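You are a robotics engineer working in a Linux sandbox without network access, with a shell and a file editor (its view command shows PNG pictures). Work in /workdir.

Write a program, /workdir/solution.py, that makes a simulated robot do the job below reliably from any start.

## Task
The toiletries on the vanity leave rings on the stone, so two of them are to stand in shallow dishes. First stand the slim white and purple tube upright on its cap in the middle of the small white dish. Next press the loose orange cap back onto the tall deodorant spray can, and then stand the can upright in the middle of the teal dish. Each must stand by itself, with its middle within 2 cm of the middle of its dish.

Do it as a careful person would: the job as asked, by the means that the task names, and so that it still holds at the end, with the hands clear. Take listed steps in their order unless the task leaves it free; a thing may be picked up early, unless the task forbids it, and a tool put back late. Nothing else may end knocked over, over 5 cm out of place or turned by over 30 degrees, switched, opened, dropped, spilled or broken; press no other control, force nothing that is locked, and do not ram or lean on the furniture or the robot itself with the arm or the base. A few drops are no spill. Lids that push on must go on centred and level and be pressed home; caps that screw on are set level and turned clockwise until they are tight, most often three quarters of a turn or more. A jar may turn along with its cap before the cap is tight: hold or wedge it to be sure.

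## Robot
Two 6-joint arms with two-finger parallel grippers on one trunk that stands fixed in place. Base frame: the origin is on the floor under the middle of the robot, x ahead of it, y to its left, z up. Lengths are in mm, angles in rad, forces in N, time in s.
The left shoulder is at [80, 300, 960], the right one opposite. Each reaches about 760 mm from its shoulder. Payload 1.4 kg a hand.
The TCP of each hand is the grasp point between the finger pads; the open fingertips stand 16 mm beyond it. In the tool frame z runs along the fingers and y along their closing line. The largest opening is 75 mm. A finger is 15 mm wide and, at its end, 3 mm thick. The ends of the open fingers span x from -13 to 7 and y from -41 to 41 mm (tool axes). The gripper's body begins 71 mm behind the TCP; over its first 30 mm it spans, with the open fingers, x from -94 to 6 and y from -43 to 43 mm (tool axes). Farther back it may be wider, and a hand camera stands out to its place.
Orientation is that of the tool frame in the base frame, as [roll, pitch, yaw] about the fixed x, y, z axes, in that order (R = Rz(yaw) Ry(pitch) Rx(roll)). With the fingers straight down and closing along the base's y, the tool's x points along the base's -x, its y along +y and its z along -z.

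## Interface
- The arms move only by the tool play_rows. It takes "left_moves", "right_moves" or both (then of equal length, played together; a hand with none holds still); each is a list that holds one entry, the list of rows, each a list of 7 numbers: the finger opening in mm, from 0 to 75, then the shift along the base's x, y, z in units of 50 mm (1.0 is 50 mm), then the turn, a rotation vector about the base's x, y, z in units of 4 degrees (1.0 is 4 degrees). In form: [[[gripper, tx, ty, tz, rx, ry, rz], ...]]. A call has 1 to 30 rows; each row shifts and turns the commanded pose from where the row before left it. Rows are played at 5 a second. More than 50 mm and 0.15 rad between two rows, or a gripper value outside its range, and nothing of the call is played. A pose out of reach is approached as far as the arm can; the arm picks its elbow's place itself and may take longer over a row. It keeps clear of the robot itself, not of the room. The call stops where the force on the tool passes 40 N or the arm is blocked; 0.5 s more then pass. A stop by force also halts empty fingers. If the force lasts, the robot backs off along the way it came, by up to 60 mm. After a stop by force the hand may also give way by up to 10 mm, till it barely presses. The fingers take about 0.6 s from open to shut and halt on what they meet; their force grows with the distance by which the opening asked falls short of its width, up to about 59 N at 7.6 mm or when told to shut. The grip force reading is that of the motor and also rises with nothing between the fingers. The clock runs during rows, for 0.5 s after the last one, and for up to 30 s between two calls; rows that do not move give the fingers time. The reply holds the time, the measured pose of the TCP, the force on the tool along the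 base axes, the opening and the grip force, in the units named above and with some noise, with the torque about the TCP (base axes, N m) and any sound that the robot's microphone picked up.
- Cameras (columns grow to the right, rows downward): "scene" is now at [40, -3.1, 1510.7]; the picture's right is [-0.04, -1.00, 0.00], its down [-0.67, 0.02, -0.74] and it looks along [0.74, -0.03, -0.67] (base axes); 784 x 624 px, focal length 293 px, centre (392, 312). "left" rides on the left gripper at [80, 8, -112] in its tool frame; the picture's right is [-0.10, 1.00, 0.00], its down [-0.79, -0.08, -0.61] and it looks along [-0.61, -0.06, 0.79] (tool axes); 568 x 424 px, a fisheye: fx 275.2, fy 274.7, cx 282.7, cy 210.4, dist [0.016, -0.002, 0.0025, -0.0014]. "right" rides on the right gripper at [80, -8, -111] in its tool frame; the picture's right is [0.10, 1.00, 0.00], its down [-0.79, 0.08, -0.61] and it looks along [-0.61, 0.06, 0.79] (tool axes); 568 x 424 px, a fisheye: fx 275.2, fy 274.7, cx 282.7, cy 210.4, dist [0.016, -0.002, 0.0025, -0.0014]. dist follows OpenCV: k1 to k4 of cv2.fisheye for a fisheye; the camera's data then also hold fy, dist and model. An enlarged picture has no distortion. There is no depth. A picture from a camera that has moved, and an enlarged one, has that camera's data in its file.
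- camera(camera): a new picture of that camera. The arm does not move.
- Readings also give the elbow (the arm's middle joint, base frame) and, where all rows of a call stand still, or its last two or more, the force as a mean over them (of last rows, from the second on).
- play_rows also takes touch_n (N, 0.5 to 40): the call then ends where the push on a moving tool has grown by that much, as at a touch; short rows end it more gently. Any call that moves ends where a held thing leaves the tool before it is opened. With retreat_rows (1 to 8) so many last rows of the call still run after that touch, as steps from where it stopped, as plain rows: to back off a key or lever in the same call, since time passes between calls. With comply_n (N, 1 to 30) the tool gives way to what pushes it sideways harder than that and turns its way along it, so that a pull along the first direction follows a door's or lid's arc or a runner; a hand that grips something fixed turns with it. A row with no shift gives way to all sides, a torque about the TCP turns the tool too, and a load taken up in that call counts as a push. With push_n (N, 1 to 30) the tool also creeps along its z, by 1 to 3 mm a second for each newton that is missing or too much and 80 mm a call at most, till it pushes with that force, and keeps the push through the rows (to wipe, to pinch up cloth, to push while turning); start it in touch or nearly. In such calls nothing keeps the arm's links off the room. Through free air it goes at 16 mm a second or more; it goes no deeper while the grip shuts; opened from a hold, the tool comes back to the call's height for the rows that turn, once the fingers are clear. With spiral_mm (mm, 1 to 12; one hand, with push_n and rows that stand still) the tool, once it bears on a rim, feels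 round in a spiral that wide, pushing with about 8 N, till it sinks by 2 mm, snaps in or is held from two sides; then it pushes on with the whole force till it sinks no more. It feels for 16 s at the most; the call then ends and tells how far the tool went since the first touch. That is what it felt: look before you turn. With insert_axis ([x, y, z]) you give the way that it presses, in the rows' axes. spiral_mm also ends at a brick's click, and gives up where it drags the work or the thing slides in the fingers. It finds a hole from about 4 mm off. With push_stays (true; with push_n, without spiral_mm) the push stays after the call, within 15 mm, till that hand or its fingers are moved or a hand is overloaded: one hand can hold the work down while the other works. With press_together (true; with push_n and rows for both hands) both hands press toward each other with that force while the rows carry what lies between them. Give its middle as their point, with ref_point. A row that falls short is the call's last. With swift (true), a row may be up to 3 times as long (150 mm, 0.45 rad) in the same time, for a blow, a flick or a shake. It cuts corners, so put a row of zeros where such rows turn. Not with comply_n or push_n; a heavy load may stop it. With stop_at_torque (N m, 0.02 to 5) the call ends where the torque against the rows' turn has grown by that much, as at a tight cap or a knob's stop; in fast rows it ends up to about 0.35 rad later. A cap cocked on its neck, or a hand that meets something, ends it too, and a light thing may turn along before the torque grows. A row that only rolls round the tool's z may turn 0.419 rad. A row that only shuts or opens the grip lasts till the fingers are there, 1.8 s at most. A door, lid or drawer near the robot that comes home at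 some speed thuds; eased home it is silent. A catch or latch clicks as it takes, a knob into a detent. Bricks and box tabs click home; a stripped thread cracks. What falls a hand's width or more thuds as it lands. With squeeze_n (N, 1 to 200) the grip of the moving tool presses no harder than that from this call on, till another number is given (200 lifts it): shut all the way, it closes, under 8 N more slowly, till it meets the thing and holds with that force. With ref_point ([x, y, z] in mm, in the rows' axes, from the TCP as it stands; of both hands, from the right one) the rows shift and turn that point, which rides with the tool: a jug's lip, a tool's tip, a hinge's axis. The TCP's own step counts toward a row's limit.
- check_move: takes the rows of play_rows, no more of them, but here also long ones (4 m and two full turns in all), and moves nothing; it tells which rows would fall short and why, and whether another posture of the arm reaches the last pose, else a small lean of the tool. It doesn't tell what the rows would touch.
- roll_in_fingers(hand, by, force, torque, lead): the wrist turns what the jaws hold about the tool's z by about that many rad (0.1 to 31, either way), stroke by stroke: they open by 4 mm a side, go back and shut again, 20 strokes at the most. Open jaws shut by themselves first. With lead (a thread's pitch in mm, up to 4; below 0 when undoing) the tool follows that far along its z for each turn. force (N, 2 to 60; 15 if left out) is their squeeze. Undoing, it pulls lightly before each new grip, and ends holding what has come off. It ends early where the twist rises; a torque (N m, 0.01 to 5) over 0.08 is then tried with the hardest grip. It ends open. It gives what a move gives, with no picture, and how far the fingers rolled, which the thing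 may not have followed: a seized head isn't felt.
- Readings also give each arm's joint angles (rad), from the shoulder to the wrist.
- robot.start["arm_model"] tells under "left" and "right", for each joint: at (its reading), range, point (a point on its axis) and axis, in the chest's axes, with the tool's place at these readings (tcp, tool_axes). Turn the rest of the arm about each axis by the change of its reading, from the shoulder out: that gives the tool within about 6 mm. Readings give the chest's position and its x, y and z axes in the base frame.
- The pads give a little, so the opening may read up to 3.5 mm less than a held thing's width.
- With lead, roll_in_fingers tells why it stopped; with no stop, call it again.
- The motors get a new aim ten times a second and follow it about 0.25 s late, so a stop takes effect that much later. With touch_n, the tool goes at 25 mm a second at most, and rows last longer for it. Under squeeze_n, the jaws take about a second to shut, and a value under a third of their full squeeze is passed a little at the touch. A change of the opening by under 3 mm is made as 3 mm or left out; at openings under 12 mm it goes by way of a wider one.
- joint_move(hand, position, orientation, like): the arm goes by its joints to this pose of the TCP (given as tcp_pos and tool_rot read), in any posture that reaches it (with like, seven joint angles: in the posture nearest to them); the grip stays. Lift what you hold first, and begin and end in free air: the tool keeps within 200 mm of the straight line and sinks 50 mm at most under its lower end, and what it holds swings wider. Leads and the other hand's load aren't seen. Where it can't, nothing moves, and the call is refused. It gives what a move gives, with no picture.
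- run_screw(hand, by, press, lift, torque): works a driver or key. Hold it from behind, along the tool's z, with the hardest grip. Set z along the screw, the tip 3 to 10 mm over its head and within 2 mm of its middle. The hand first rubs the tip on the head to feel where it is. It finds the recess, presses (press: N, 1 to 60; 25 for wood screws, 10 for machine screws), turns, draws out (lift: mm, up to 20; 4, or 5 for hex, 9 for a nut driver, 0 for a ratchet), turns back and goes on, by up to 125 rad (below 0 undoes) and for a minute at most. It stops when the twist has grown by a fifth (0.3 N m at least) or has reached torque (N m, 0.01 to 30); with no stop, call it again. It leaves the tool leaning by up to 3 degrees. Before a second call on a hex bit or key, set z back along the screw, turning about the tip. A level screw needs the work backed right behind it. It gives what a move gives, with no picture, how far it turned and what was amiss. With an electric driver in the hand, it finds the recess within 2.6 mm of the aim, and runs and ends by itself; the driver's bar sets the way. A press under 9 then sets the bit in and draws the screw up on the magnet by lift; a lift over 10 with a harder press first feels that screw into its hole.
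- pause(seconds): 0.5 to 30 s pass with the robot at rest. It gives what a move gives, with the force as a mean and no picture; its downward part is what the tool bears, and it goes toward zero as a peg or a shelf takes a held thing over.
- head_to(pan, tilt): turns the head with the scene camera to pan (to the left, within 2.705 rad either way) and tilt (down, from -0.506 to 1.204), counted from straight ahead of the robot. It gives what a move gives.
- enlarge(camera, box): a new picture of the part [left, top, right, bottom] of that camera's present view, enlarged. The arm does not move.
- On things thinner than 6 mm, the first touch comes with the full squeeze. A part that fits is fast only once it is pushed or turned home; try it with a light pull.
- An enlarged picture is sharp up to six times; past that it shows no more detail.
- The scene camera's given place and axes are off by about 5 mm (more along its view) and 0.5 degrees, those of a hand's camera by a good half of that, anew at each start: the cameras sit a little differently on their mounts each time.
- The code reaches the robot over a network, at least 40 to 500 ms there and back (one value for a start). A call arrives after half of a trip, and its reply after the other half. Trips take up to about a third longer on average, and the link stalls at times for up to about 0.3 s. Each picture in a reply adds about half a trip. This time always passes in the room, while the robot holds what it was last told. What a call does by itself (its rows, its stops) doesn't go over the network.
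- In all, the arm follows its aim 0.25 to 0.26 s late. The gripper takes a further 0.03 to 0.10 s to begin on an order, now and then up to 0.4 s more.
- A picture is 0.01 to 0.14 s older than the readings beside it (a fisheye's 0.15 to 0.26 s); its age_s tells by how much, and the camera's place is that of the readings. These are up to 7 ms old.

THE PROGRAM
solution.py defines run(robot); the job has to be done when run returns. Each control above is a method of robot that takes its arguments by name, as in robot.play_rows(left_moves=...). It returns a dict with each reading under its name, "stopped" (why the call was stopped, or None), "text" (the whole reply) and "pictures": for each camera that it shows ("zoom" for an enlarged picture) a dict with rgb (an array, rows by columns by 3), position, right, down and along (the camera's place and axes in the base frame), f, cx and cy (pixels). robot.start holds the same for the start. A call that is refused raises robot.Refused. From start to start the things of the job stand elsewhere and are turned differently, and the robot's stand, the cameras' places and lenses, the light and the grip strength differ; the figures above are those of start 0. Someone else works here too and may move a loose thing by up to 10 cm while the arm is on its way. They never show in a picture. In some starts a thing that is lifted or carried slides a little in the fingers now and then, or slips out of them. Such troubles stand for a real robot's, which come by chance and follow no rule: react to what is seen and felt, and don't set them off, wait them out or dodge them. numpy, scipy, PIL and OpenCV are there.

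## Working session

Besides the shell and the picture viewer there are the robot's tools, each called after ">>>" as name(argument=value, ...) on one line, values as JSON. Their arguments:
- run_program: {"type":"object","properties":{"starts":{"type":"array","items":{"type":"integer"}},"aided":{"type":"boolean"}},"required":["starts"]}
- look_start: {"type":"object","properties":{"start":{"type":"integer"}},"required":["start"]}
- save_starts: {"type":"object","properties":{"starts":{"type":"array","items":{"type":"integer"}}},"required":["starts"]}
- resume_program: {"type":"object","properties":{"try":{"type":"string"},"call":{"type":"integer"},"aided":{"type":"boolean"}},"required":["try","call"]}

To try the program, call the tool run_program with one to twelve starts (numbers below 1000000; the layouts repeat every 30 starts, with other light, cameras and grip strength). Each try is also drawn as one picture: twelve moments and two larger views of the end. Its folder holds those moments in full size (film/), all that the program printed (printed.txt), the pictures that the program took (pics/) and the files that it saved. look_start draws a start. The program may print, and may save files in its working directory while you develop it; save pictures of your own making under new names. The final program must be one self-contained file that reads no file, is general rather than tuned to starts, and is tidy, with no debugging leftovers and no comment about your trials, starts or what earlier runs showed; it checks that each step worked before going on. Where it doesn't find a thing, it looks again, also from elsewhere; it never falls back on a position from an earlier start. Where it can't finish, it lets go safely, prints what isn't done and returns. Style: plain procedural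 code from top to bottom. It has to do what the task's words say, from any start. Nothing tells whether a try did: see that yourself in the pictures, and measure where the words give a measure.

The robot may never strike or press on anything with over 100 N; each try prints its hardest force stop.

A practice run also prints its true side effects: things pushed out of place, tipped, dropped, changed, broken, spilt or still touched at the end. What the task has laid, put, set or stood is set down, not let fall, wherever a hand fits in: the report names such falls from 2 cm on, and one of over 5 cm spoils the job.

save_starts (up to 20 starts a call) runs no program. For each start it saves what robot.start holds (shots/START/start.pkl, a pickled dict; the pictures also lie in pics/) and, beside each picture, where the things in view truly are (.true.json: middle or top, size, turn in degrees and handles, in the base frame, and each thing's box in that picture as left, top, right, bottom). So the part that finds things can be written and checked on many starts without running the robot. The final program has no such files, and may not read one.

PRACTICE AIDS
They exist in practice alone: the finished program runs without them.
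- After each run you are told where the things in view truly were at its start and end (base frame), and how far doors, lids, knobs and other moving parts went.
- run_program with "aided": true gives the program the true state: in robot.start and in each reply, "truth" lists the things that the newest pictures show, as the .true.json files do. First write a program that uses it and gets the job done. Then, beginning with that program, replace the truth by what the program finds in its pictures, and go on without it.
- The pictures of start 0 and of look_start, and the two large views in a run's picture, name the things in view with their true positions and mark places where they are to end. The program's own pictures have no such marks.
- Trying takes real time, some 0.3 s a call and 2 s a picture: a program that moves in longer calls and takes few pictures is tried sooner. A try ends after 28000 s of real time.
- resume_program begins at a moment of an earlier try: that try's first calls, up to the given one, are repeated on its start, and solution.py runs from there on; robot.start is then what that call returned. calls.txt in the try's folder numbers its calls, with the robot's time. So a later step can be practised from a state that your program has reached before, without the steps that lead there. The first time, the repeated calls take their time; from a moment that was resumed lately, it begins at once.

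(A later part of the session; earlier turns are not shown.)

```bash
cd /workdir/dev && ls -la && wc -l p[1-6]_*.py dbg.py && cat mk.sh ed.py && cat p1_*.py p2_*.py
```

```text
total 384
drwxr-xr-x  2 agent agent  4096 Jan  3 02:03 .
drwxr-xr-x 11 agent agent  4096 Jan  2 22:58 ..
-rw-r--r--  1 agent agent   967 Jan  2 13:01 base.py
-rw-r--r--  1 agent agent  3551 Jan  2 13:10 cam.py
-rw-r--r--  1 agent agent  2835 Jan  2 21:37 dbg.py
-rw-r--r--  1 agent agent  2042 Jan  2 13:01 e1.py
-rw-r--r--  1 agent agent  1634 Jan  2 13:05 e2.py
-rw-r--r--  1 agent agent  2119 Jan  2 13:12 e3.py
-rw-r--r--  1 agent agent  4010 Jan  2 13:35 e4.py
-rw-r--r--  1 agent agent  2735 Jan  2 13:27 e5.py
-rw-r--r--  1 agent agent  2992 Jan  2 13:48 e6.py
-rw-r--r--  1 agent agent  2279 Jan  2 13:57 e7.py
-rw-r--r--  1 agent agent   641 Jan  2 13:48 ecommon.py
-rw-r--r--  1 agent agent   311 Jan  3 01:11 ed.py
-rw-r--r--  1 agent agent   739 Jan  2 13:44 k1.py
-rw-r--r--  1 agent agent   385 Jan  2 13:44 k2.py
-rw-r--r--  1 agent agent  1670 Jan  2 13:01 kin.py
-rw-r--r--  1 agent agent   690 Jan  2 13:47 lay.py
-rw-r--r--  1 agent agent  2527 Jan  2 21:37 lib.py
-rw-r--r--  1 agent agent   518 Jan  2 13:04 mk.py
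-rwxr-xr-x  1 agent agent    55 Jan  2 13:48 mk.sh
-rw-r--r--  1 agent agent  6525 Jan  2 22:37 p1_geom.py
-rw-r--r--  1 agent agent 11960 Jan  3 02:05 p2_vision.py
-rw-r--r--  1 agent agent  4366 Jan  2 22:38 p3_motion.py
-rw-r--r--  1 agent agent  6931 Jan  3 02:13 p4_look.py
-rw-r--r--  1 agent agent  8785 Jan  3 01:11 p5_plan.py
-rw-r--r--  1 agent agent 15985 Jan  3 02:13 p6_task.py
-rw-r--r--  1 agent agent   678 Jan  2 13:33 show.py
-rwxr-xr-x  1 agent agent   471 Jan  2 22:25 sm.sh
-rw-r--r--  1 agent agent   306 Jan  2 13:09 t1.py
-rw-r--r--  1 agent agent   698 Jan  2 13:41 t10.py
-rw-r--r--  1 agent agent   682 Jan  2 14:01 t11.py
-rw-r--r--  1 agent agent  1017 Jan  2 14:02 t12.py
-rw-r--r--  1 agent agent  1163 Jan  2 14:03 t13.py
-rw-r--r--  1 agent agent  1040 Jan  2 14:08 t14.py
-rw-r--r--  1 agent agent   911 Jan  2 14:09 t15.py
-rw-r--r--  1 agent agent  1018 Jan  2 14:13 t16.py
-rw-r--r--  1 agent agent   582 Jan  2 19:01 t17.py
-rw-r--r--  1 agent agent   900 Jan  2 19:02 t18.py
-rw-r--r--  1 agent agent   442 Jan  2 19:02 t19.py
-rw-r--r--  1 agent agent   795 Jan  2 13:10 t2.py
-rw-r--r--  1 agent agent  1332 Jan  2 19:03 t20.py
-rw-r--r--  1 agent agent   729 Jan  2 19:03 t21.py
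-rw-r--r--  1 agent agent   777 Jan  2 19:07 t22.py
-rw-r--r--  1 agent agent  1716 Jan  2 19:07 t23.py
-rw-r--r--  1 agent agent   817 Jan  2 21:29 t24.py
-rw-r--r--  1 agent agent   717 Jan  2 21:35 t25.py
-rw-r--r--  1 agent agent  1034 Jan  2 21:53 t26.py
-rw-r--r--  1 agent agent  1381 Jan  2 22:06 t27.py
-rw-r--r--  1 agent agent  1382 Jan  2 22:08 t28.py
-rw-r--r--  1 agent agent  1320 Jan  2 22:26 t29.py
-rw-r--r--  1 agent agent   325 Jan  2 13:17 t3.py
-rw-r--r--  1 agent agent  1440 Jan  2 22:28 t30.py
-rw-r--r--  1 agent agent  1872 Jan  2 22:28 t31.py
-rw-r--r--  1 agent agent   620 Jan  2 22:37 t32.py
-rw-r--r--  1 agent agent   805 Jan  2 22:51 t33.py
-rw-r--r--  1 agent agent   651 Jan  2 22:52 t34.py
-rw-r--r--  1 agent agent   784 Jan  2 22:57 t35.py
-rw-r--r--  1 agent agent  1040 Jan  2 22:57 t36.py
-rw-r--r--  1 agent agent  1414 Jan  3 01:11 t37.py
-rw-r--r--  1 agent agent  2330 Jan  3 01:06 t38.py
-rw-r--r--  1 agent agent  1231 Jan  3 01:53 t39.py
-rw-r--r--  1 agent agent  2057 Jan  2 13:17 t4.py
-rw-r--r--  1 agent agent  1760 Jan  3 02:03 t40.py
-rw-r--r--  1 agent agent  1084 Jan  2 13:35 t5.py
-rw-r--r--  1 agent agent   573 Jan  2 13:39 t6.py
-rw-r--r--  1 agent agent   729 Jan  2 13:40 t7.py
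-rw-r--r--  1 agent agent   306 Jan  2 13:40 t8.py
-rw-r--r--  1 agent agent  1213 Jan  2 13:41 t9.py
-rw-r--r--  1 agent agent   376 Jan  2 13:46 v1.py
-rw-r--r--  1 agent agent   755 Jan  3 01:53 v10.py
-rw-r--r--  1 agent agent  1331 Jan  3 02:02 v11.py
-rw-r--r--  1 agent agent   881 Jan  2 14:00 v2.py
-rw-r--r--  1 agent agent   513 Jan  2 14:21 v3.py
-rw-r--r--  1 agent agent   846 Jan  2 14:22 v4.py
-rw-r--r--  1 agent agent   639 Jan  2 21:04 v5.py
-rw-r--r--  1 agent agent   489 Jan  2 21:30 v6.py
-rw-r--r--  1 agent agent   636 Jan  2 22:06 v7.py
-rw-r--r--  1 agent agent   736 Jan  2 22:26 v8.py
-rw-r--r--  1 agent agent   578 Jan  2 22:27 v9.py
-rw-r--r--  1 agent agent    98 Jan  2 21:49 x1.py
-rw-r--r--  1 agent agent   328 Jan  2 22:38 x2.py
-rw-r--r--  1 agent agent   593 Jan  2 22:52 x3.py
-rw-r--r--  1 agent agent   542 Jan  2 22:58 x4.py
-rw-r--r--  1 agent agent  1219 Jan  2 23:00 x5.py
-rw-r--r--  1 agent agent  1095 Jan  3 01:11 x6.py
  149 p1_geom.py
  208 p2_vision.py
   94 p3_motion.py
  134 p4_look.py
  156 p5_plan.py
  357 p6_task.py
   41 dbg.py
 1139 total
#!/bin/bash
cd /workdir/dev; cat "$@" > ../solution.py
import re
def sub(f,a,b):
    s=open(f).read(); assert s.count(a)==1,(f,a,s.count(a)); open(f,'w').write(s.replace(a,b))
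def subfn(f,name,new):
    s=open(f).read(); m=re.search(r'^def '+name+r'\(.*?(?=^\n\n|\Z)',s,re.S|re.M); assert m,name
    open(f,'w').write(s[:m.start()]+new.strip('\n')+'\n'+s[m.end():])
import cv2
import numpy as np
from scipy.spatial.transform import Rotation

UP = np.array([0.0, 0.0, 1.0])
LEVEL = np.eye(3)[:2]
COUNTER = 895.0


def turn(vector):
    """Rotation matrix of a rotation vector."""
    return Rotation.from_rotvec(vector).as_matrix()


def turn_between(start, end):
    """Rotation vector (base axes) that takes one orientation to another."""
    return Rotation.from_matrix(end @ start.T).as_rotvec()


def unit(vectors):
    return vectors / (np.linalg.norm(vectors, axis=-1, keepdims=True) + 1e-12)


def grid(*axes):
    return np.stack(np.meshgrid(*axes, indexing="ij"), -1).reshape(-1, len(axes))


def tool_axes(pitch, yaw):
    """Tool frame with level jaws, the fingers pitched down and yawed (degrees)."""
    pitch, yaw = np.radians([pitch, yaw])
    along = np.array([np.cos(pitch) * np.cos(yaw), np.cos(pitch) * np.sin(yaw), -np.sin(pitch)])
    across = np.array([-np.sin(yaw), np.cos(yaw), 0.0])
    return np.column_stack([np.cross(across, along), across, along])


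def rings(sections):
    """Points on a stack of ellipses, each given as (half width, half depth, height)."""
    angle = np.linspace(0, 2 * np.pi, 48, endpoint=False)
    return np.concatenate([np.column_stack([a * np.cos(angle), b * np.sin(angle), 0 * angle + z])
                           for a, b, z in sections])


def lathe(*profile):
    return rings([(r, r, z) for r, z in profile])


TUBE_SECTIONS = np.array([(11.5, 11.5, 0), (12.7, 12.7, 1.5), (13.3, 13.3, 21), (15.6, 10.8, 50),
                          (17.8, 6.4, 80), (19.3, 1.6, 103), (19.5, 1.0, 110)])
# The part of each thing whose outline is looked for, and the room that the whole of it takes.
SHAPES = {
    "teal dish": lathe((40, 6), (49, 14), (55, 25.5), (54.5, 27)),
    "white dish": lathe((42.6, 20), (42.2, 21.3)),
    "candle": lathe((45.5, 51)),
    "can": lathe((24.9, 4.3), (24.9, 148.7)),
    "shoulder": lathe((25.1, 143.2), (25, 148.6), (24.7, 149.8), (10.9, 168.3)),
    "cap": lathe((24, 0), (24, 37.7), (22.7, 39)),
    "capped can": lathe((24.9, 4.3), (24, 188.2), (22.7, 189.5)),
    "tube": rings(TUBE_SECTIONS),
}
BODIES = {**SHAPES, "candle": lathe((50, 0), (50, 75)), "can": lathe((25, 0), (25, 50), (25, 100), (25, 150), (20, 182)),
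          "capped can": lathe((25, 0), (25, 50), (25, 100), (25, 150), (25, 190))}
FLOORS = {"white dish": 7.0, "teal dish": 7.0}
CAP_SEAT = 150.5


# ---------------------------------------------------------------- cameras

def make_view(picture):
    """A picture with its camera's pose as a place and a matrix of axes."""
    u, _, v = np.linalg.svd(np.column_stack([picture["right"], picture["down"], picture["along"]]))
    return dict(picture, place=np.array(picture["position"], float), axes=u @ v)


def to_pixels(view, rays):
    """Pixels of directions given in the camera's own axes."""
    if "dist" in view:
        radius = np.hypot(rays[..., 0], rays[..., 1]) + 1e-9
        angle = np.arctan2(radius, rays[..., 2])
        scale = angle * np.polyval([*view["dist"][::-1], 1], np.minimum(angle, 1.3) ** 2) / radius
    else:
        scale = 1 / np.maximum(rays[..., 2], 1e-3)
    return np.stack([view["cx"] + view["f"] * scale * rays[..., 0],
                     view["cy"] + view.get("fy", view["f"]) * scale * rays[..., 1]], -1)


def project(view, points):
    return to_pixels(view, (points - view["place"]) @ view["axes"])


def in_picture(view, pixels):
    height, width = view["rgb"].shape[:2]
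    inside = ((pixels > 3) & (pixels < [width - 4, height - 4])).all(-1)
    if "dist" in view:
        inside &= np.linalg.norm(pixels - [view["cx"], view["cy"]], axis=-1) < 1.05 * view["f"]
    return inside


def sample(image, pixels):
    """Image values at an array of sub-pixel places."""
    flat = pixels.reshape(-1, 2).astype(np.float32)
    padded = np.pad(flat, ((0, -len(flat) % 1024), (0, 0))).reshape(-1, 1024, 2)
    values = cv2.remap(image, padded, None, cv2.INTER_LINEAR, borderMode=cv2.BORDER_REPLICATE)
    return values.reshape(-1, *image.shape[2:])[:len(flat)].reshape(pixels.shape[:-1] + image.shape[2:])


def straight_edges(view):
    """End directions (camera axes) of the straight edges in a picture."""
    grey = cv2.cvtColor(view["rgb"], cv2.COLOR_RGB2GRAY)
    found = []
    for pan in (-0.5, 0.5):
        facing, focal, centre = turn([0, pan, 0]), max(300.0, view["f"]), np.array([200, 290])
        columns, rows = np.meshgrid(np.arange(-200, 200), np.arange(-290, 290))
        flat = sample(grey, to_pixels(view, np.stack([columns, rows, 0 * rows + focal], -1) @ facing.T))
        lines = cv2.createLineSegmentDetector().detect(flat)[0]
        if lines is not None:
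            ends = np.insert(lines.reshape(-1, 2, 2) - centre, 2, focal, axis=2) @ facing.T
            found.append(unit(ends[in_picture(view, to_pixels(view, ends)).all(1)]))
    return np.concatenate(found) if found else np.zeros((0, 2, 3))


def straighten(view, doubt):
    """Turn the camera's axes, doubtful by some degrees, till the room's edges run true; returns the doubt left."""
    ends, given = straight_edges(view), view["axes"]
    if "dist" in view:
        right, down = np.moveaxis(to_pixels(view, ends.mean(1)) - [view["cx"], view["cy"]], 1, 0) / view["f"]
        on_gripper = (down > -0.2) & (np.abs(right) < np.minimum(0.75, 0.52 + down))
        ends = ends[~on_gripper]
    normals = np.cross(ends[:, 0], ends[:, 1])
    lengths = np.linalg.norm(normals, axis=1)
    normals, lengths = unit(normals[lengths > 0.05]), lengths[lengths > 0.05]
    if len(normals) < 8:
        return doubt
    steps = np.radians(1.2) * np.arange(-int(1.8 * doubt - 0.5), int(1.8 * doubt - 0.5) + 1)
    trials = turn(grid(steps, steps, steps)) @ given
    misses = np.abs(trials @ normals.T).min(1)
    axes = trials[(np.exp(-0.5 * (misses / 0.02) ** 2) @ np.minimum(lengths, 0.3)).argmax()]
    prior = np.eye(3) / np.radians(doubt) ** 2
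    for spread in (0.02, 0.012, 0.008, 0.006, 0.006, 0.006):
        seen = normals @ axes.T
        nearest = np.eye(3)[np.abs(seen).argmin(1)]
        miss, slope = (seen * nearest).sum(1), np.cross(seen, nearest)
        sigma = spread * np.maximum(1, 0.15 / lengths)
        weighted = slope.T * np.exp(-0.5 * (miss / sigma / 1.5) ** 2) / (1.5 * sigma) ** 2
        information = weighted @ slope + prior
        axes = turn(-np.linalg.solve(information, weighted @ miss + prior @ turn_between(given, axes))) @ axes
    view["axes"] = axes
    return np.degrees(np.linalg.eigvalsh(information)[0] ** -0.5)


# ---------------------------------------------------------------- finding things

def colours(view):
    """The picture in units of the stone's colour, so that light and colour cast drop out."""
    if "colours" not in view:
        rgb = view["rgb"].astype(np.float32) + 4
        pixels = project(view, grid(np.arange(400, 800, 15), np.arange(-400, 400, 15), [COUNTER]))
        stone = sample(rgb, pixels[in_picture(view, pixels)]) if in_picture(view, pixels).sum() > 100 else rgb[::8, ::8]
        stone = stone.reshape(-1, 3)
        stone = stone[stone[:, 1] >= np.percentile(stone[:, 1], 50)]
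        view["colours"] = rgb / np.median(stone, 0).astype(np.float32)
    return view["colours"]


def ramp(value, low, high):
    return np.clip((value - low) / (high - low), 0, 1)


def likeness(view, name):
    """How much each pixel looks like the surface of a thing, from 0 to 1."""
    if name not in view:
        red, green, blue = np.moveaxis(np.log(cv2.GaussianBlur(colours(view), (0, 0), 0.8)), 2, 0)
        not_pink = ramp(green - blue, -0.05, 0.1)
        orange = ramp(red - blue, 0.4, 0.8) * not_pink
        if name == "cap":
            view[name] = orange if "dist" in view else orange * ramp(red, -0.85, -0.6)
        elif name in ("can", "capped can"):
            brown = cv2.dilate(ramp(red - blue, 0.25, 0.45) * not_pink, np.ones((11, 11))) * ramp(green, -0.35, -0.75)
            view[name] = cv2.morphologyEx(np.maximum(orange, brown), cv2.MORPH_CLOSE, np.ones((7, 7)))
        elif name == "teal dish":
            view[name] = ramp(np.minimum(green, blue) - red, 0.12, 0.35)
        elif name == "tube":
            view[name] = ramp(blue - (red + green) / 2, -0.02, 0.2) * ramp(green - red, 0.2, 0.1)
        else:
            view[name] = 6 * np.maximum(np.minimum(red, blue), -0.6)
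    return view[name]


def outline(view, name, foot, axes, count=120):
    """Points along a thing's outline in a view, in its own axes, and their outward directions."""
    eye, shape = (view["place"] - foot) @ axes, SHAPES[name]
    ahead = unit(shape.mean(0) - eye)
    across = unit(np.cross(ahead, [0.01, 0.02, 1]))
    plane = np.column_stack([across, np.cross(ahead, across)])
    if name == "can":
        radius, half = shape[0, 0], np.arccos(min(0.9, shape[0, 0] / np.hypot(*eye[:2])))
        arc = np.arctan2(eye[1], eye[0]) + np.linspace(-half, half, 20)
        loop = np.concatenate([np.column_stack([radius * np.cos(a), radius * np.sin(a), 0 * a + z])
                               for a, z in ((arc, shape[0, 2]), (arc[::-1], shape[-1, 2]))])
    else:
        flat = (shape - eye) @ plane / ((shape - eye) @ ahead)[:, None]
        loop = shape[cv2.convexHull((1000 * flat).astype(np.float32), returnPoints=False)[:, 0]]
    loop = np.vstack([loop, loop[:1]])
    flat = (loop - eye) @ plane / ((loop - eye) @ ahead)[:, None]
    sides = np.diff(flat, axis=0)
    run_up = np.concatenate([[0], np.cumsum(np.linalg.norm(sides, axis=1))])
    stations = (np.arange(count) + 0.5) * run_up[-1] / count
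    points = np.column_stack([np.interp(stations, run_up, loop[:, k]) for k in range(3)])
    sides = unit(sides[np.searchsorted(run_up, stations) - 1])
    sense = np.sign((flat[:-1, 0] * flat[1:, 1] - flat[:-1, 1] * flat[1:, 0]).sum())
    return points, sense * np.column_stack([sides[:, 1], -sides[:, 0]]) @ plane.T


def tube_skin():
    """Points all over the tube, their normals, and how blue and how dark its print is there."""
    degrees, z = grid(np.arange(6, 360, 12), np.arange(2, 109, 3)).T
    wide, deep = (np.interp(z, TUBE_SECTIONS[:, 2], TUBE_SECTIONS[:, k]) for k in (0, 1))
    cos, sin = np.cos(np.radians(degrees)), np.sin(np.radians(degrees))

    def patch(first, last, low, high):
        return ramp(np.minimum(degrees - first, last - degrees), -8, 8) * ramp(np.minimum(z - low, high - z), -2, 2)

    band = (degrees > 180) * ramp(np.abs(z - 43.2 - 8 * cos) - 2.6 * (1 + cos), 2, -1)
    barcode, frame = patch(56, 124, 27, 45.5), patch(202, 214, 56, 88) + patch(331, 343, 56, 88)
    tint = 0.25 + 0.1 * (z > 21) + 0.27 * (patch(0, 180, 21, 115) - barcode) + 0.65 * band
    ink = (band + 0.7 * (barcode + frame) + 0.3 * patch(-9, 369, 18.5, 21.5)
           + 0.25 * patch(32, 135, 53, 97) + 0.5 * patch(35, 140, 102, 107)
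           + 0.55 * patch(220, 322, 66, 78) + 0.45 * patch(226, 318, 96, 101) + 0.3 * patch(242, 304, 26, 31))
    return np.column_stack([wide * cos, deep * sin, z]), unit(np.column_stack([deep * cos, wide * sin, 0 * z])), tint, ink


def darkness(view, scale):
    """How much darker each pixel is than its surroundings, for print seen at `scale` pixels a mm."""
    size = int(6 * scale) * 2 + 1
    if size not in view:
        light = np.log(colours(view)[..., 1])
        view[size] = cv2.GaussianBlur(np.minimum(cv2.morphologyEx(light, cv2.MORPH_BLACKHAT, np.ones((size, size))), 1.0),
                                      (0, 0), 1.2 * scale)
    return view[size]


def correlation(seen, expected, weights):
    weights = weights / np.maximum(weights.sum(1, keepdims=True), 0.6 * len(expected))
    seen, expected = (values - (weights * values).sum(1, keepdims=True) / weights.sum(1, keepdims=True)
                      for values in (seen, expected))
    return (weights * seen * expected).sum(1) / np.sqrt(
        ((weights * seen ** 2).sum(1) + 0.003) * ((weights * expected ** 2).sum(1) + 0.003))


def match_tube(view, feet, axes):
    """Correlation of the picture with the tube's print and its plain surroundings."""
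    middle = feet.mean(0)
    skin, normals, tint, ink = tube_skin()
    facing = normals @ unit((view["place"] - middle) @ axes * [1, 1, 0]) > 0.35
    points, outward = outline(view, "tube", middle, axes, 90)
    points = np.vstack([skin[facing], points + 2 * outward, points + 4.5 * outward])
    pixels = project(view, feet[:, None] + points @ axes.T)
    weights = in_picture(view, pixels) * ramp(sample(colours(view)[..., 2], pixels), 0.15, 0.35) + 1e-6
    scale = view["f"] / np.linalg.norm(view["place"] - middle - 55 * axes[:, 2])
    blueness = sample(likeness(view, "tube"), pixels)
    if "dist" in view:
        blueness[:, -180:] = np.minimum(blueness[:, -180:], 0.3)
    return (0.6 * correlation(blueness, np.append(tint[facing], [0.09] * 180), weights)
            + 0.4 * correlation(sample(darkness(view, min(scale, 4)), pixels[:, :-180]), ink[facing], weights[:, :-180]))


def match(view, name, feet, axes):
    """How well the thing would explain the picture with its foot at each of some places, up to 1."""
    if name == "tube":
        return match_tube(view, feet, axes)
    points, outward = outline(view, name, feet.mean(0), axes, 48)
    ways = np.array([-0.8, -2.5, -5.0, 1.2, 2.5, 5.0])[:, None, None]
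    pixels = project(view, feet[:, None, None] + (points + ways * outward) @ axes.T)
    seen, values = in_picture(view, pixels[:, -1]), sample(likeness(view, name), pixels)
    steps = np.clip(values[:, :3] - values[:, 3:], -1, 1).mean(1)
    return (steps * seen).sum(1) / np.maximum(seen.sum(1), 19)


def slide_between(before, after, name, foot):
    """How well two pictures from a hand agree on a held thing, and how far it has slid down from its foot in the first."""
    radius, top = BODIES[name][:, 1:].max(0)
    front = radius * turn(np.linspace(-0.5, 0.5, 15)[:, None] * UP) @ unit((before["place"] - foot) * [1, 1, 0])
    skin = (foot + front + np.arange(-5, min(top + 5, 150))[:, None, None] * UP).reshape(-1, 3)
    slides = np.arange(-3, 13, 0.5)
    pixels, moved = project(before, skin), project(before, skin - slides[:, None, None] * UP)
    marks = [likeness(view, name) if name == "cap" else np.log(view["rgb"][..., 1] + 8.0) for view in (before, after)]
    expected, seen = (sample(10 * cv2.GaussianBlur(image, (0, 0), 2), spots) for image, spots in zip(marks, (pixels, moved)))
    shown = in_picture(before, pixels) & in_picture(before, moved)
    scores = correlation(seen[:, 15:] - seen[:, :-15], expected[15:] - expected[:-15], shown[:, :-15] + 1e-6)
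    return scores.max(), slides[scores.argmax()]


def edge_offsets(view, pixels, normals, reach):
    """Distance along each normal to the best colour step within reach, and the step's height."""
    steps = np.arange(-reach - 1.5, reach + 1.6, 0.5)
    tangents = normals[:, ::-1] * [1, -1]
    strips = (pixels[:, None, None] + steps[None, :, None, None] * normals[:, None, None]
              + np.arange(-2, 3)[None, None, :, None] * tangents[:, None, None])
    profile = sample(colours(view), strips).mean(2)
    profile = profile + 2 * (profile - profile.mean(2, keepdims=True))
    change = np.linalg.norm(profile[:, 4:] + profile[:, 3:-1] - profile[:, 1:-3] - profile[:, :-4], axis=2) / 2
    steps = steps[3:-3]
    peaks = (change[:, 1:-1] >= change[:, :-2]) & (change[:, 1:-1] > change[:, 2:])
    best = (np.sqrt(change[:, 1:-1]) * peaks * np.exp(-0.7 * (steps / reach) ** 2)).argmax(1)
    before, at, after = (change[np.arange(len(best)), best + k] for k in range(3))
    offsets = steps[best] + 0.25 * np.clip((before - after) / (before - 2 * at + after - 1e-9), -1, 1)
    return offsets, at * peaks.any(1)


def refine(view, name, foot, axes, shifts, sides_below=np.inf):
    """Fit a thing's outline to the edges close by, moving it along some shifts; gives the share on edges and its foot.

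    Its sides count only below a height, since the fingers may hide the rest."""
    moved = np.zeros(len(shifts))
    for doubt in (3, 3, 2, 1.4, 1, 0.7, 0.7):
        points, outward = outline(view, name, foot, axes)
        shown = (points[:, 2] < sides_below) | (np.abs(outward[:, 2]) > 0.7)
        points, outward = foot + points[shown] @ axes.T, outward[shown] @ axes.T
        pixels = project(view, points)
        normals = unit(project(view, points + outward) - pixels)
        reach = max(2.0, round(2 * doubt * view["f"] / np.linalg.norm(points.mean(0) - view["place"])) / 2)
        offsets, height = edge_offsets(view, pixels, normals, reach)
        slopes = np.array([((project(view, points + 0.1 * way) - pixels) * normals).sum(1) / 0.1 for way in shifts])
        weights = in_picture(view, pixels) * ramp(height, 0.02, 0.15) / (1 + (offsets / (0.3 * reach)) ** 2) ** 2
        weighted = slopes * weights
        step = np.linalg.solve(weighted @ slopes.T + np.eye(len(shifts)) / 9, weighted @ offsets - moved / 9)
        foot, moved = foot + step @ shifts, moved + step
    return weights.mean(), foot


def climb(view, name, foot, axes, shifts, spins=()):
    """Improve a match in ever finer steps along some shifts (mm) and spins (rad) of the thing."""
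    middle = SHAPES[name].mean(0)
    for step in (3.0, 2.0, 2.0, 1.0, 1.0, 1.0, 0.5, 0.5, 0.25):
        moves, trials = grid(*[[0, -step, step]] * len(shifts)) @ shifts, []
        for spin in [0 * UP] + [sense * step * spin for spin in spins for sense in (-1, 1)]:
            turned = turn(spin) @ axes
            feet = foot + moves + (axes - turned) @ middle
            scores = match(view, name, feet, turned)
            trials.append((scores.max(), feet[scores.argmax()], turned))
        score, foot, axes = max(trials, key=lambda trial: trial[0])
    return score, foot, axes


def scan(view, name, poses):
    """Search the whole counter for a thing in any of some poses (height of the foot, axes)."""
    found = []
    for corner in grid(np.arange(330, 800, 96), np.arange(-432, 430, 96)):
        for height, axes in poses:
            feet = grid(corner[0] + np.arange(0, 96, 4), corner[1] + np.arange(0, 96, 4), [COUNTER + height])
            middles = project(view, feet + axes @ SHAPES[name].mean(0))
            feet = feet[sample(likeness(view, name), middles) > 0.25] if name == "tube" else feet
            if len(feet):
                scores = match(view, name, feet, axes)
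                found.append((scores.max(), feet[scores.argmax()], axes))
    return sorted(found, key=lambda trial: -trial[0])
```

```bash
cd /workdir/dev && cat p3_*.py p4_*.py p5_*.py
```

```text
# ---------------------------------------------------------------- arms

STIFFNESS = np.array([80.0, 80.0, 80.0, 80.0, 10.0, 10.0, 10.0])


def arm_pose(hand, angles):
    """The tool's place and axes at some joint angles, and the Jacobian of both."""
    model, axes, origin, points, spindles = hand["model"], np.eye(3), hand["chest"], [], []
    for point, spindle, swing in zip(np.array(model["point"]), np.array(model["axis"]), angles - model["at"]):
        points.append(axes @ point + origin)
        spindles.append(axes @ spindle)
        axes = axes @ cv2.Rodrigues(spindle * swing)[0]
        origin = points[-1] - axes @ point
    place = axes @ model["tcp"] + origin
    return place, axes @ np.array(model["tool_axes"]).T, np.hstack([np.cross(spindles, place - points), spindles]).T


def joint_angles(hand, place, axes):
    """Joint angles that bring the tool to a pose, or as near as they can."""
    angles, (low, high) = np.array(hand["model"]["at"]), np.array(hand["model"]["range"]).T
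    weights = np.repeat([1.0, 200.0], 3)
    for _ in range(25):
        now, now_axes, slopes = arm_pose(hand, angles)
        miss, slopes = weights * np.concatenate([place - now, turn_between(now_axes, axes)]), weights[:, None] * slopes
        if np.abs(miss).max() < 0.1:
            break
        step = np.linalg.solve(slopes.T @ slopes + 100 * np.eye(7), slopes.T @ miss)
        angles = np.clip(angles + step * min(1, 0.5 / np.abs(step).max()), low, high)
    return angles


def read_pose(world, side):
    """The tool's pose as the motors report it."""
    reply = world["reply"]
    return np.array(reply[side + "_tcp_pos"]), Rotation.from_euler("xyz", reply[side + "_tool_rot"]).as_matrix()


def true_pose(world, side):
    """The tool's pose, corrected by what its camera last saw."""
    place, axes = read_pose(world, side)
    return place + world[side]["shift"], axes @ world[side]["twist"]


def play(world, side, aims, step=20.0, rest=2, **options):
    """Lead the commanded pose through some aims; returns why it was cut short, if it was."""
    hand, rows, aims = world[side], [], [world[side]["aim"], *aims]
    for (start, start_axes), (end, end_axes) in zip(aims, aims[1:]):
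        shift, spin = end - start, turn_between(start_axes, end_axes)
        count = int(max(1, np.ceil(np.linalg.norm(shift) / step), np.ceil(np.linalg.norm(spin) * 300 / step)))
        rows += [[hand["opening"], *(shift / count / 50), *(np.degrees(spin) / count / 4)]] * count
    rows += [[hand["opening"], 0, 0, 0, 0, 0, 0]] * rest
    for first in range(0, len(rows), 30):
        moves = [[[float(value) for value in row] for row in rows[first:first + 30]]]
        reply = world["reply"] = world["robot"].play_rows(**{side + "_moves": moves}, **options)
        world["snapped"] |= "heard: snap" in reply["text"]
        if reply["stopped"] or "out of reach" in reply["text"]:
            hand["aim"] = read_pose(world, side)
            if reply["stopped"] and world["load"]:
                world["load"]["jolted"] = True
            return reply["stopped"] or "out of reach"
    hand["aim"] = aims[-1]
    return None


def move(world, side, poses, step=20.0):
    """Move the tool through true poses, aiming as much higher as the arm now sags."""
    hand = world[side]
    sag = np.clip(hand["aim"][0][2] - read_pose(world, side)[0][2], 0, 25) * UP
    return play(world, side, [(place + sag - hand["shift"], axes @ hand["twist"].T) for place, axes in poses], step)


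def nudge(world, side, shift, step=20.0, rest=2):
    place, axes = world[side]["aim"]
    return play(world, side, [(place + shift, axes)], step, rest)


def settle(world, side, place, axes, within=1.5, tries=4):
    """Adjust the command till the soft joints have really brought the tool to a pose."""
    hand = world[side]
    for _ in range(tries):
        now, now_axes = true_pose(world, side)
        shift, spin = place - now, turn_between(now_axes, axes)
        if np.linalg.norm(shift) < within and np.linalg.norm(spin) < 0.012 * within:
            break
        if play(world, side, [(hand["aim"][0] + 0.9 * shift, turn(0.7 * spin) @ hand["aim"][1])], 10.0):
            break


def set_opening(world, side, opening, **options):
    world[side]["opening"] = opening
    play(world, side, [], rest=5, **options)
    return world["reply"][side + "_finger_gap"]


# ---------------------------------------------------------------- looking

GOOD_MATCH = {"teal dish": 0.4, "candle": 0.6, "white dish": 0.4, "cap": 0.4, "capped can": 0.4, "can": 0.38, "tube": 0.5}


def middle_of(name, foot, axes):
    return foot + axes @ SHAPES[name].mean(0)


def free_shifts(view, middle):
    """Steps across and along the line of sight to a point."""
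    ray = unit(middle - view["place"])
    across = unit(np.cross(ray, UP))
    return np.array([across, np.cross(ray, across), 2.5 * ray])


def fit(view, name, foot, axes, shifts):
    """Bring a thing's pose onto its picture, moving it along some shifts."""
    if name == "tube":
        return climb(view, name, foot, axes, shifts, [0.04 * axes[:, 2]])
    score, foot, axes = climb(view, name, foot, axes, shifts)
    return score, refine(view, name, foot, axes, shifts)[1], axes


def counter_view(world):
    """The counter enlarged from the head, with the camera's axes set right by the room's edges."""
    whole = make_view(world["robot"].camera(camera="scene")["pictures"]["scene"])
    given = whole["axes"]
    straighten(whole, 0.7)
    corners = np.clip(project(whole, grid([370, 850], [-400, 400], [COUNTER])), 0, np.array(whole["rgb"].shape[1::-1]) - 1)
    box = [int(value) for value in (*corners.min(0), *corners.max(0))]
    view = make_view(world["robot"].enlarge(camera="scene", box=box)["pictures"]["zoom"])
    view["axes"] = whole["axes"] @ given.T @ view["axes"]
    return view


def hand_view(world, side):
    """A picture from a hand, with the hand's orientation set right by the room's edges."""
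    hand = world[side]
    view = make_view(world["robot"].camera(camera=side)["pictures"][side])
    place, axes = read_pose(world, side)
    mount, mount_axes = (view["place"] - place) @ axes, axes.T @ view["axes"]
    view["axes"] = axes @ hand["twist"] @ mount_axes
    hand["doubt"] = np.hypot(straighten(view, hand["doubt"]), 0.6)
    hand["twist"] = axes.T @ view["axes"] @ mount_axes.T
    view["place"] = place + hand["shift"] + axes @ hand["twist"] @ mount
    return view


def locate(world, view, name, height=0.0):
    """A thing's best match anywhere on the counter or in a dish, or at some height above these."""
    things = world["things"]
    turns = np.radians(np.arange(0, 360, 24)) if name == "tube" else [0]
    found = [fit(view, name, foot, axes, LEVEL)
             for _, foot, axes in scan(view, name, [(height, turn(UP * angle)) for angle in turns])[:8 if name == "tube" else 5]]
    if name == "white dish" and "candle" in things:
        to_candle = unit(middle_of("candle", *things["candle"]) - view["place"])
        found = [trial for trial in found if np.linalg.norm(np.cross(middle_of(name, *trial[1:]) - view["place"], to_candle)) > 35]
    if name in FLOORS and name in world["earlier"]:
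        score, foot, axes = fit(view, name, *world["earlier"][name], LEVEL)
        found.append((score + 0.15 * (np.linalg.norm(foot - world["earlier"][name][0]) < 5), foot, axes))
    score, foot, axes = max(found, key=lambda trial: trial[0], default=(0, None, None))
    for dish, floor in FLOORS.items():
        if score and name in GRIPS and dish in things and np.linalg.norm((foot - things[dish][0])[:2]) < 40:
            ray = foot - view["place"]
            score, foot, axes = fit(view, name, foot + ray * floor / ray[2], axes, LEVEL)
    return score, foot, axes


def find_in(world, view, names):
    """Note where a view shows some things; returns the names of those that it does not show."""
    missing = []
    for name in names:
        if name == "can" and "capped can" in world["things"]:
            continue
        score, foot, axes = locate(world, view, name)
        if name == "cap":
            raised = locate(world, view, name, CAP_SEAT)
            if raised[0] > max(score, GOOD_MATCH[name]):
                name, score, foot, axes = "capped can", raised[0], raised[1] - CAP_SEAT * UP, raised[2]
                world["things"].pop("can", None)
        dbg_found(world, name, score, foot, axes)
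        if score > GOOD_MATCH[name]:
            world["things"][name] = foot, axes
        else:
            missing.append(name)
    return missing


def sight(world, side, target, doubt):
    """Correct a hand's place, doubtful by some mm, by the things its camera shows, above all by the target.

    Returns the view, or None if the target is not where it should be."""
    view, hand = hand_view(world, side), world[side]
    things = {name: pose for name, pose in world["things"].items()
              if name == target or in_picture(view, project(view, middle_of(name, *pose)))}
    error = np.zeros(3)
    for width, step in ((doubt, 4.0), (3.0, 1.5)):
        errors = error + grid(*[np.arange(-width, width + 0.1, step)] * 3)
        total = -0.2 * np.linalg.norm(errors, axis=1) / (doubt + 10)
        for name, (foot, axes) in things.items():
            total += (2 if name == target else 1) * np.maximum(match(view, name, foot + errors, axes), 0)
        error = errors[total.argmax()]
    information, pull, errors, log = np.eye(3) / (0.6 * doubt) ** 2, np.zeros(3), {}, []
    for name, (foot, axes) in things.items():
        shifts = free_shifts(view, middle_of(name, foot + error, axes))
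        # Close by, the hand's shadow hides the tube's top, so its size says nothing of its distance.
        score, seen, _ = fit(view, name, foot + error, axes, shifts[:2] if name == "tube" and doubt < 10 else shifts)
        log.append((name, score, seen - foot))
        if score > GOOD_MATCH[name]:
            ray, errors[name] = middle_of(name, seen, axes) - view["place"], seen - foot
            distance, along = np.linalg.norm(ray), np.outer(unit(ray), unit(ray))
            weight = (np.eye(3) - along) / (0.7 if name == target else 3 + 0.01 * distance) ** 2
            weight += along / (distance * (0.015 if name == target and name in ("cap", "can") else 0.06)) ** 2
            information, pull = information + weight, pull + weight @ errors[name]
    error = np.linalg.solve(information, pull)
    dbg_sight(world, side, target, error, log)
    if target and (target not in errors or np.linalg.norm(errors[target] - error) > 22):
        return None
    hand["shift"], view["place"] = hand["shift"] - error, view["place"] - error
    return view




def sight_shoulder(world, side, view):
    """Correct a hand's place finely by the can's shoulder, whose edges show better than its glossy sides."""
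    foot, axes = world["things"]["can"]
    shifts = free_shifts(view, middle_of("shoulder", foot, axes))
    share, seen = max((refine(view, "shoulder", foot + steps * shifts[2], axes, shifts) for steps in range(3, -9, -2)),
                      key=lambda trial: trial[0])
    dbg('shoulder', share, seen - foot)
    if share > 0.45:
        world[side]["shift"], view["place"] = world[side]["shift"] + foot - seen, view["place"] + foot - seen
# ---------------------------------------------------------------- planning

SHOULDERS = {"left": np.array([60.0, 300.0, 960.0]), "right": np.array([60.0, -300.0, 960.0])}
PARKED = {"left": (np.array([300.0, 400.0, 1090.0]), tool_axes(45, 10)),
          "right": (np.array([300.0, -400.0, 1090.0]), tool_axes(45, -10))}
LOOKOUTS = {"left": (np.array([390.0, 280.0, 1150.0]), tool_axes(55, -25)),
            "right": (np.array([390.0, -280.0, 1150.0]), tool_axes(55, 25))}
# Ways to hold each thing (pitch of the fingers, height of the grip), best first.
GRIPS = {
    "tube": [(38, 42), (44, 50), (32, 48), (26, 58), (20, 68)],
    "cap": [(38, 26), (44, 25), (34, 29), (52, 24)],
    "can": [(30, 100), (40, 100), (20, 105), (12, 120)],
    "capped can": [(30, 118), (20, 112), (40, 130), (12, 125)],
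}
SQUEEZES = {"tube": 25, "cap": 15, "can": 25, "capped can": 25}
PRESS_SQUEEZE = 25
# Steps of a route, of up to 20 mm each, between two looks at the load.
STRIDES = {"tube": 1, "cap": 3, "can": 2, "capped can": 2}
OPENINGS = {"tube": (75, 56), "cap": (75,), "can": (75,), "capped can": (75,)}
HOVER = {None: 20, "white dish": 30, "teal dish": 32, "can": 44}


def overreach(world, side, place, axes):
    """By how many mm a pose lies beyond the arm's comfortable reach; negative within it."""
    axes = axes @ world[side]["twist"].T
    wrist = place - world[side]["shift"] - axes @ [44, 0, 166] - SHOULDERS[side]
    heading = unit(wrist * [1, 1, 0])
    along = unit(heading * (heading @ axes[:, 2]) + UP * axes[2, 2])
    return np.linalg.norm(wrist - 74 * along - 20 * heading) - 506


def gripper_points(opening):
    """Points on the fingers, body, wrist and camera of a hand, in tool axes."""
    fingers = [grid([low, 7], np.array([1, 1, -1, -1]) * (opening / 2 + np.array([0, thick, 0, thick])), [z])
               for low, thick, z in ((-13, 3, 16), (-13, 7, 0), (-25, 13, -20), (-50, 18, -40), (-94, 24, -60))]
    body = grid([-94, -60, -27, 6], [-45, -15, 15, 45], [-71, -86, -101])
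    wrist = lathe((42, -130), (42, -165), (42, -200), (42, -240))[::4] - [44, 0, 0]
    camera = np.vstack([grid([68, 93], [-22, 0, 22], [-128, -100]), grid([20, 45], [-14, 14], [-125, -108])])
    return np.vstack([*fingers, body, wrist, camera])


def path_through(poses, spacing):
    """Poses at even steps along the straight lines between some poses."""
    path = poses[:1]
    for (start, start_axes), (end, end_axes) in zip(poses, poses[1:]):
        spin = turn_between(start_axes, end_axes)
        count = int(max(np.linalg.norm(end - start), 300 * np.linalg.norm(spin)) / spacing) + 1
        path += [(start + share * (end - start), turn(share * spin) @ start_axes)
                 for share in np.arange(1, count + 1) / count]
    return path


def gap_to(cloud, name, foot, axes):
    """Least distance of some points from the upright cylinder round a thing."""
    body = foot + BODIES[name] @ axes.T
    centre = body.mean(0)[:2]
    radius = np.linalg.norm(body[:, :2] - centre, axis=1).max()
    return np.maximum(np.linalg.norm(cloud[:, :2] - centre, axis=1) - radius, cloud[:, 2] - body[:, 2].max()).min()


def clearance(world, poses, points, spare=()):
    """Least distance from the counter and its things of some points that ride with the tool along a path."""
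    cloud = np.vstack([place + points @ axes.T for place, axes in path_through(poses, 10)])
    return min([cloud[:, 2].min() - COUNTER + 8]
               + [gap_to(cloud, name, *pose) for name, pose in world["things"].items() if name not in spare])


def plan_pose(world, side, foot, pitch, offset, spare, openings, rise=0):
    """The best way for a hand to come at a thing whose foot is at some place, or None if there is none.

    offset is the foot's place in tool axes; the hand has to be able to rise from there."""
    bearing = np.degrees(np.arctan2(*(foot - SHOULDERS[side])[1::-1]))
    best = None
    for swing in sorted(range(-42, 43, 7), key=abs):
        axes = tool_axes(pitch, bearing + swing)
        place = foot - axes @ offset
        for steep, way in enumerate((-75 * axes[:, 2], 60 * UP - 40 * axes[:, 2])):
            for opening in openings:
                cost = 0.1 * abs(swing) + steep + 0.15 * (openings[0] - opening)
                if best and cost >= best["cost"] or any(
                        overreach(world, side, place + back, axes) > 0 for back in (0, way, rise * UP)):
                    continue
                room = clearance(world, [(place, axes), (place + way, axes)], gripper_points(opening), spare)
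                cost += max(0, 20 - room)
                if room > 3 and not (best and cost >= best["cost"]):
                    best = dict(cost=cost, place=place, axes=axes, way=way, opening=opening, room=room, pitch=pitch)
    return best


def plan_placing(world, side, name, pitch, offset, goal, support):
    spare = [name, "can"] if support == "can" else [name]
    return plan_pose(world, side, goal, pitch, offset, spare, OPENINGS[name][-1:], HOVER[support] + 6)


def plan_transfer(world, name, start, goal, support):
    """The best hand and grip to take a thing at one place and set it down at another, or None."""
    options = []
    for side in SHOULDERS:
        for rank, (pitch, height) in enumerate(GRIPS[name]):
            offset = -height * UP @ tool_axes(pitch, 0)
            placing = plan_placing(world, side, name, pitch, offset, goal, support)
            taking = placing and plan_pose(world, side, start, pitch, offset, [name], OPENINGS[name])
            if taking:
                stretch = sum(np.linalg.norm(foot - SHOULDERS[side]) for foot in (start, goal))
                options.append(dict(taking, side=side, cost=taking["cost"] + placing["cost"] + 3 * rank + 0.02 * stretch))
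    return min(options, key=lambda option: option["cost"], default=None)


def plan_route(world, side, place, axes):
    """The lowest path to a pose that keeps the hand and its load clear of everything."""
    start, start_axes = true_pose(world, side)
    points, load = gripper_points(world[side]["opening"] or 50), world["load"]
    if load:
        points = np.vstack([points, load["offset"] + BODIES[load["name"]][::3] @ load["axes"].T])
    routes = []
    for lift in (0, 12, 25, 40, 55, 75, 100, 130, 160, 190, 220):
        level = start[2] + lift
        corners = [(start + UP * lift, start_axes), (np.array([*place[:2], max(level, place[2])]), axes)]
        path = []
        for spot, spot_axes in path_through([(start, start_axes)] + corners + [(place, axes)], 20)[1:]:
            for _ in range(4):
                spot = spot - unit((spot - SHOULDERS[side]) * [1, 1, 0]) * max(0, overreach(world, side, spot, spot_axes))
            path.append((spot, spot_axes))
        room = clearance(world, [pose for pose in path if pose[0][2] > start[2] + min(lift, 35) - 1], points)
        routes.append((min(room, 18 if load else 30) - lift / 40, path))
    return max(routes, key=lambda route: route[0])[1]


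def bare_stone(world, foot):
    """Share of the surface round a place that is speckled like the stone and not smooth like a basin."""
    view = world["overview"]
    if "speckle" not in view:
        light = np.log(colours(view)[..., 1])
        view["speckle"] = cv2.blur(np.abs(light - cv2.GaussianBlur(light, (0, 0), 3)), (11, 11))
    usual = np.median(sample(view["speckle"], project(view, grid(np.arange(500, 750, 10), np.arange(-250, 250, 10), [COUNTER]))))
    return (sample(view["speckle"], project(view, foot + lathe((20, 0), (40, 0)))) > 0.3 * usual).mean()


def plan_stopover(world, name, near, cost_from):
    """A clear place on the stone that a thing can be brought to and where it serves better, with the transfer there."""
    things = world["things"]
    front = min(things[dish][0][0] - SHAPES[dish][:, 0].max() for dish in FLOORS)
    middle = np.mean([things[dish][0][1] for dish in FLOORS])
    spots, options = [], []
    for foot in grid(front + np.array([22, 42, 70, 100, 130, 160]), middle + np.arange(-260, 261, 13), [COUNTER]):
        room = min(gap_to(foot + BODIES[name], other, *pose) for other, pose in things.items() if other != name)
        if room > 15 and np.linalg.norm(foot - things[name][0]) > 30:
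            spots.append((0.03 * np.linalg.norm(foot - near) + 0.3 * max(0, 35 - room) + 50 * (1 - bare_stone(world, foot)), foot))
    for cost, foot in sorted(spots, key=lambda spot: spot[0]):
        onward = cost_from(foot) if cost < 25 and len(options) < 12 else None
        transfer = onward is not None and plan_transfer(world, name, things[name][0], foot, None)
        if transfer:
            options.append((cost + onward + transfer["cost"], foot, transfer))
    return min(options, key=lambda option: option[0], default=(0, None, None))[1:]
```

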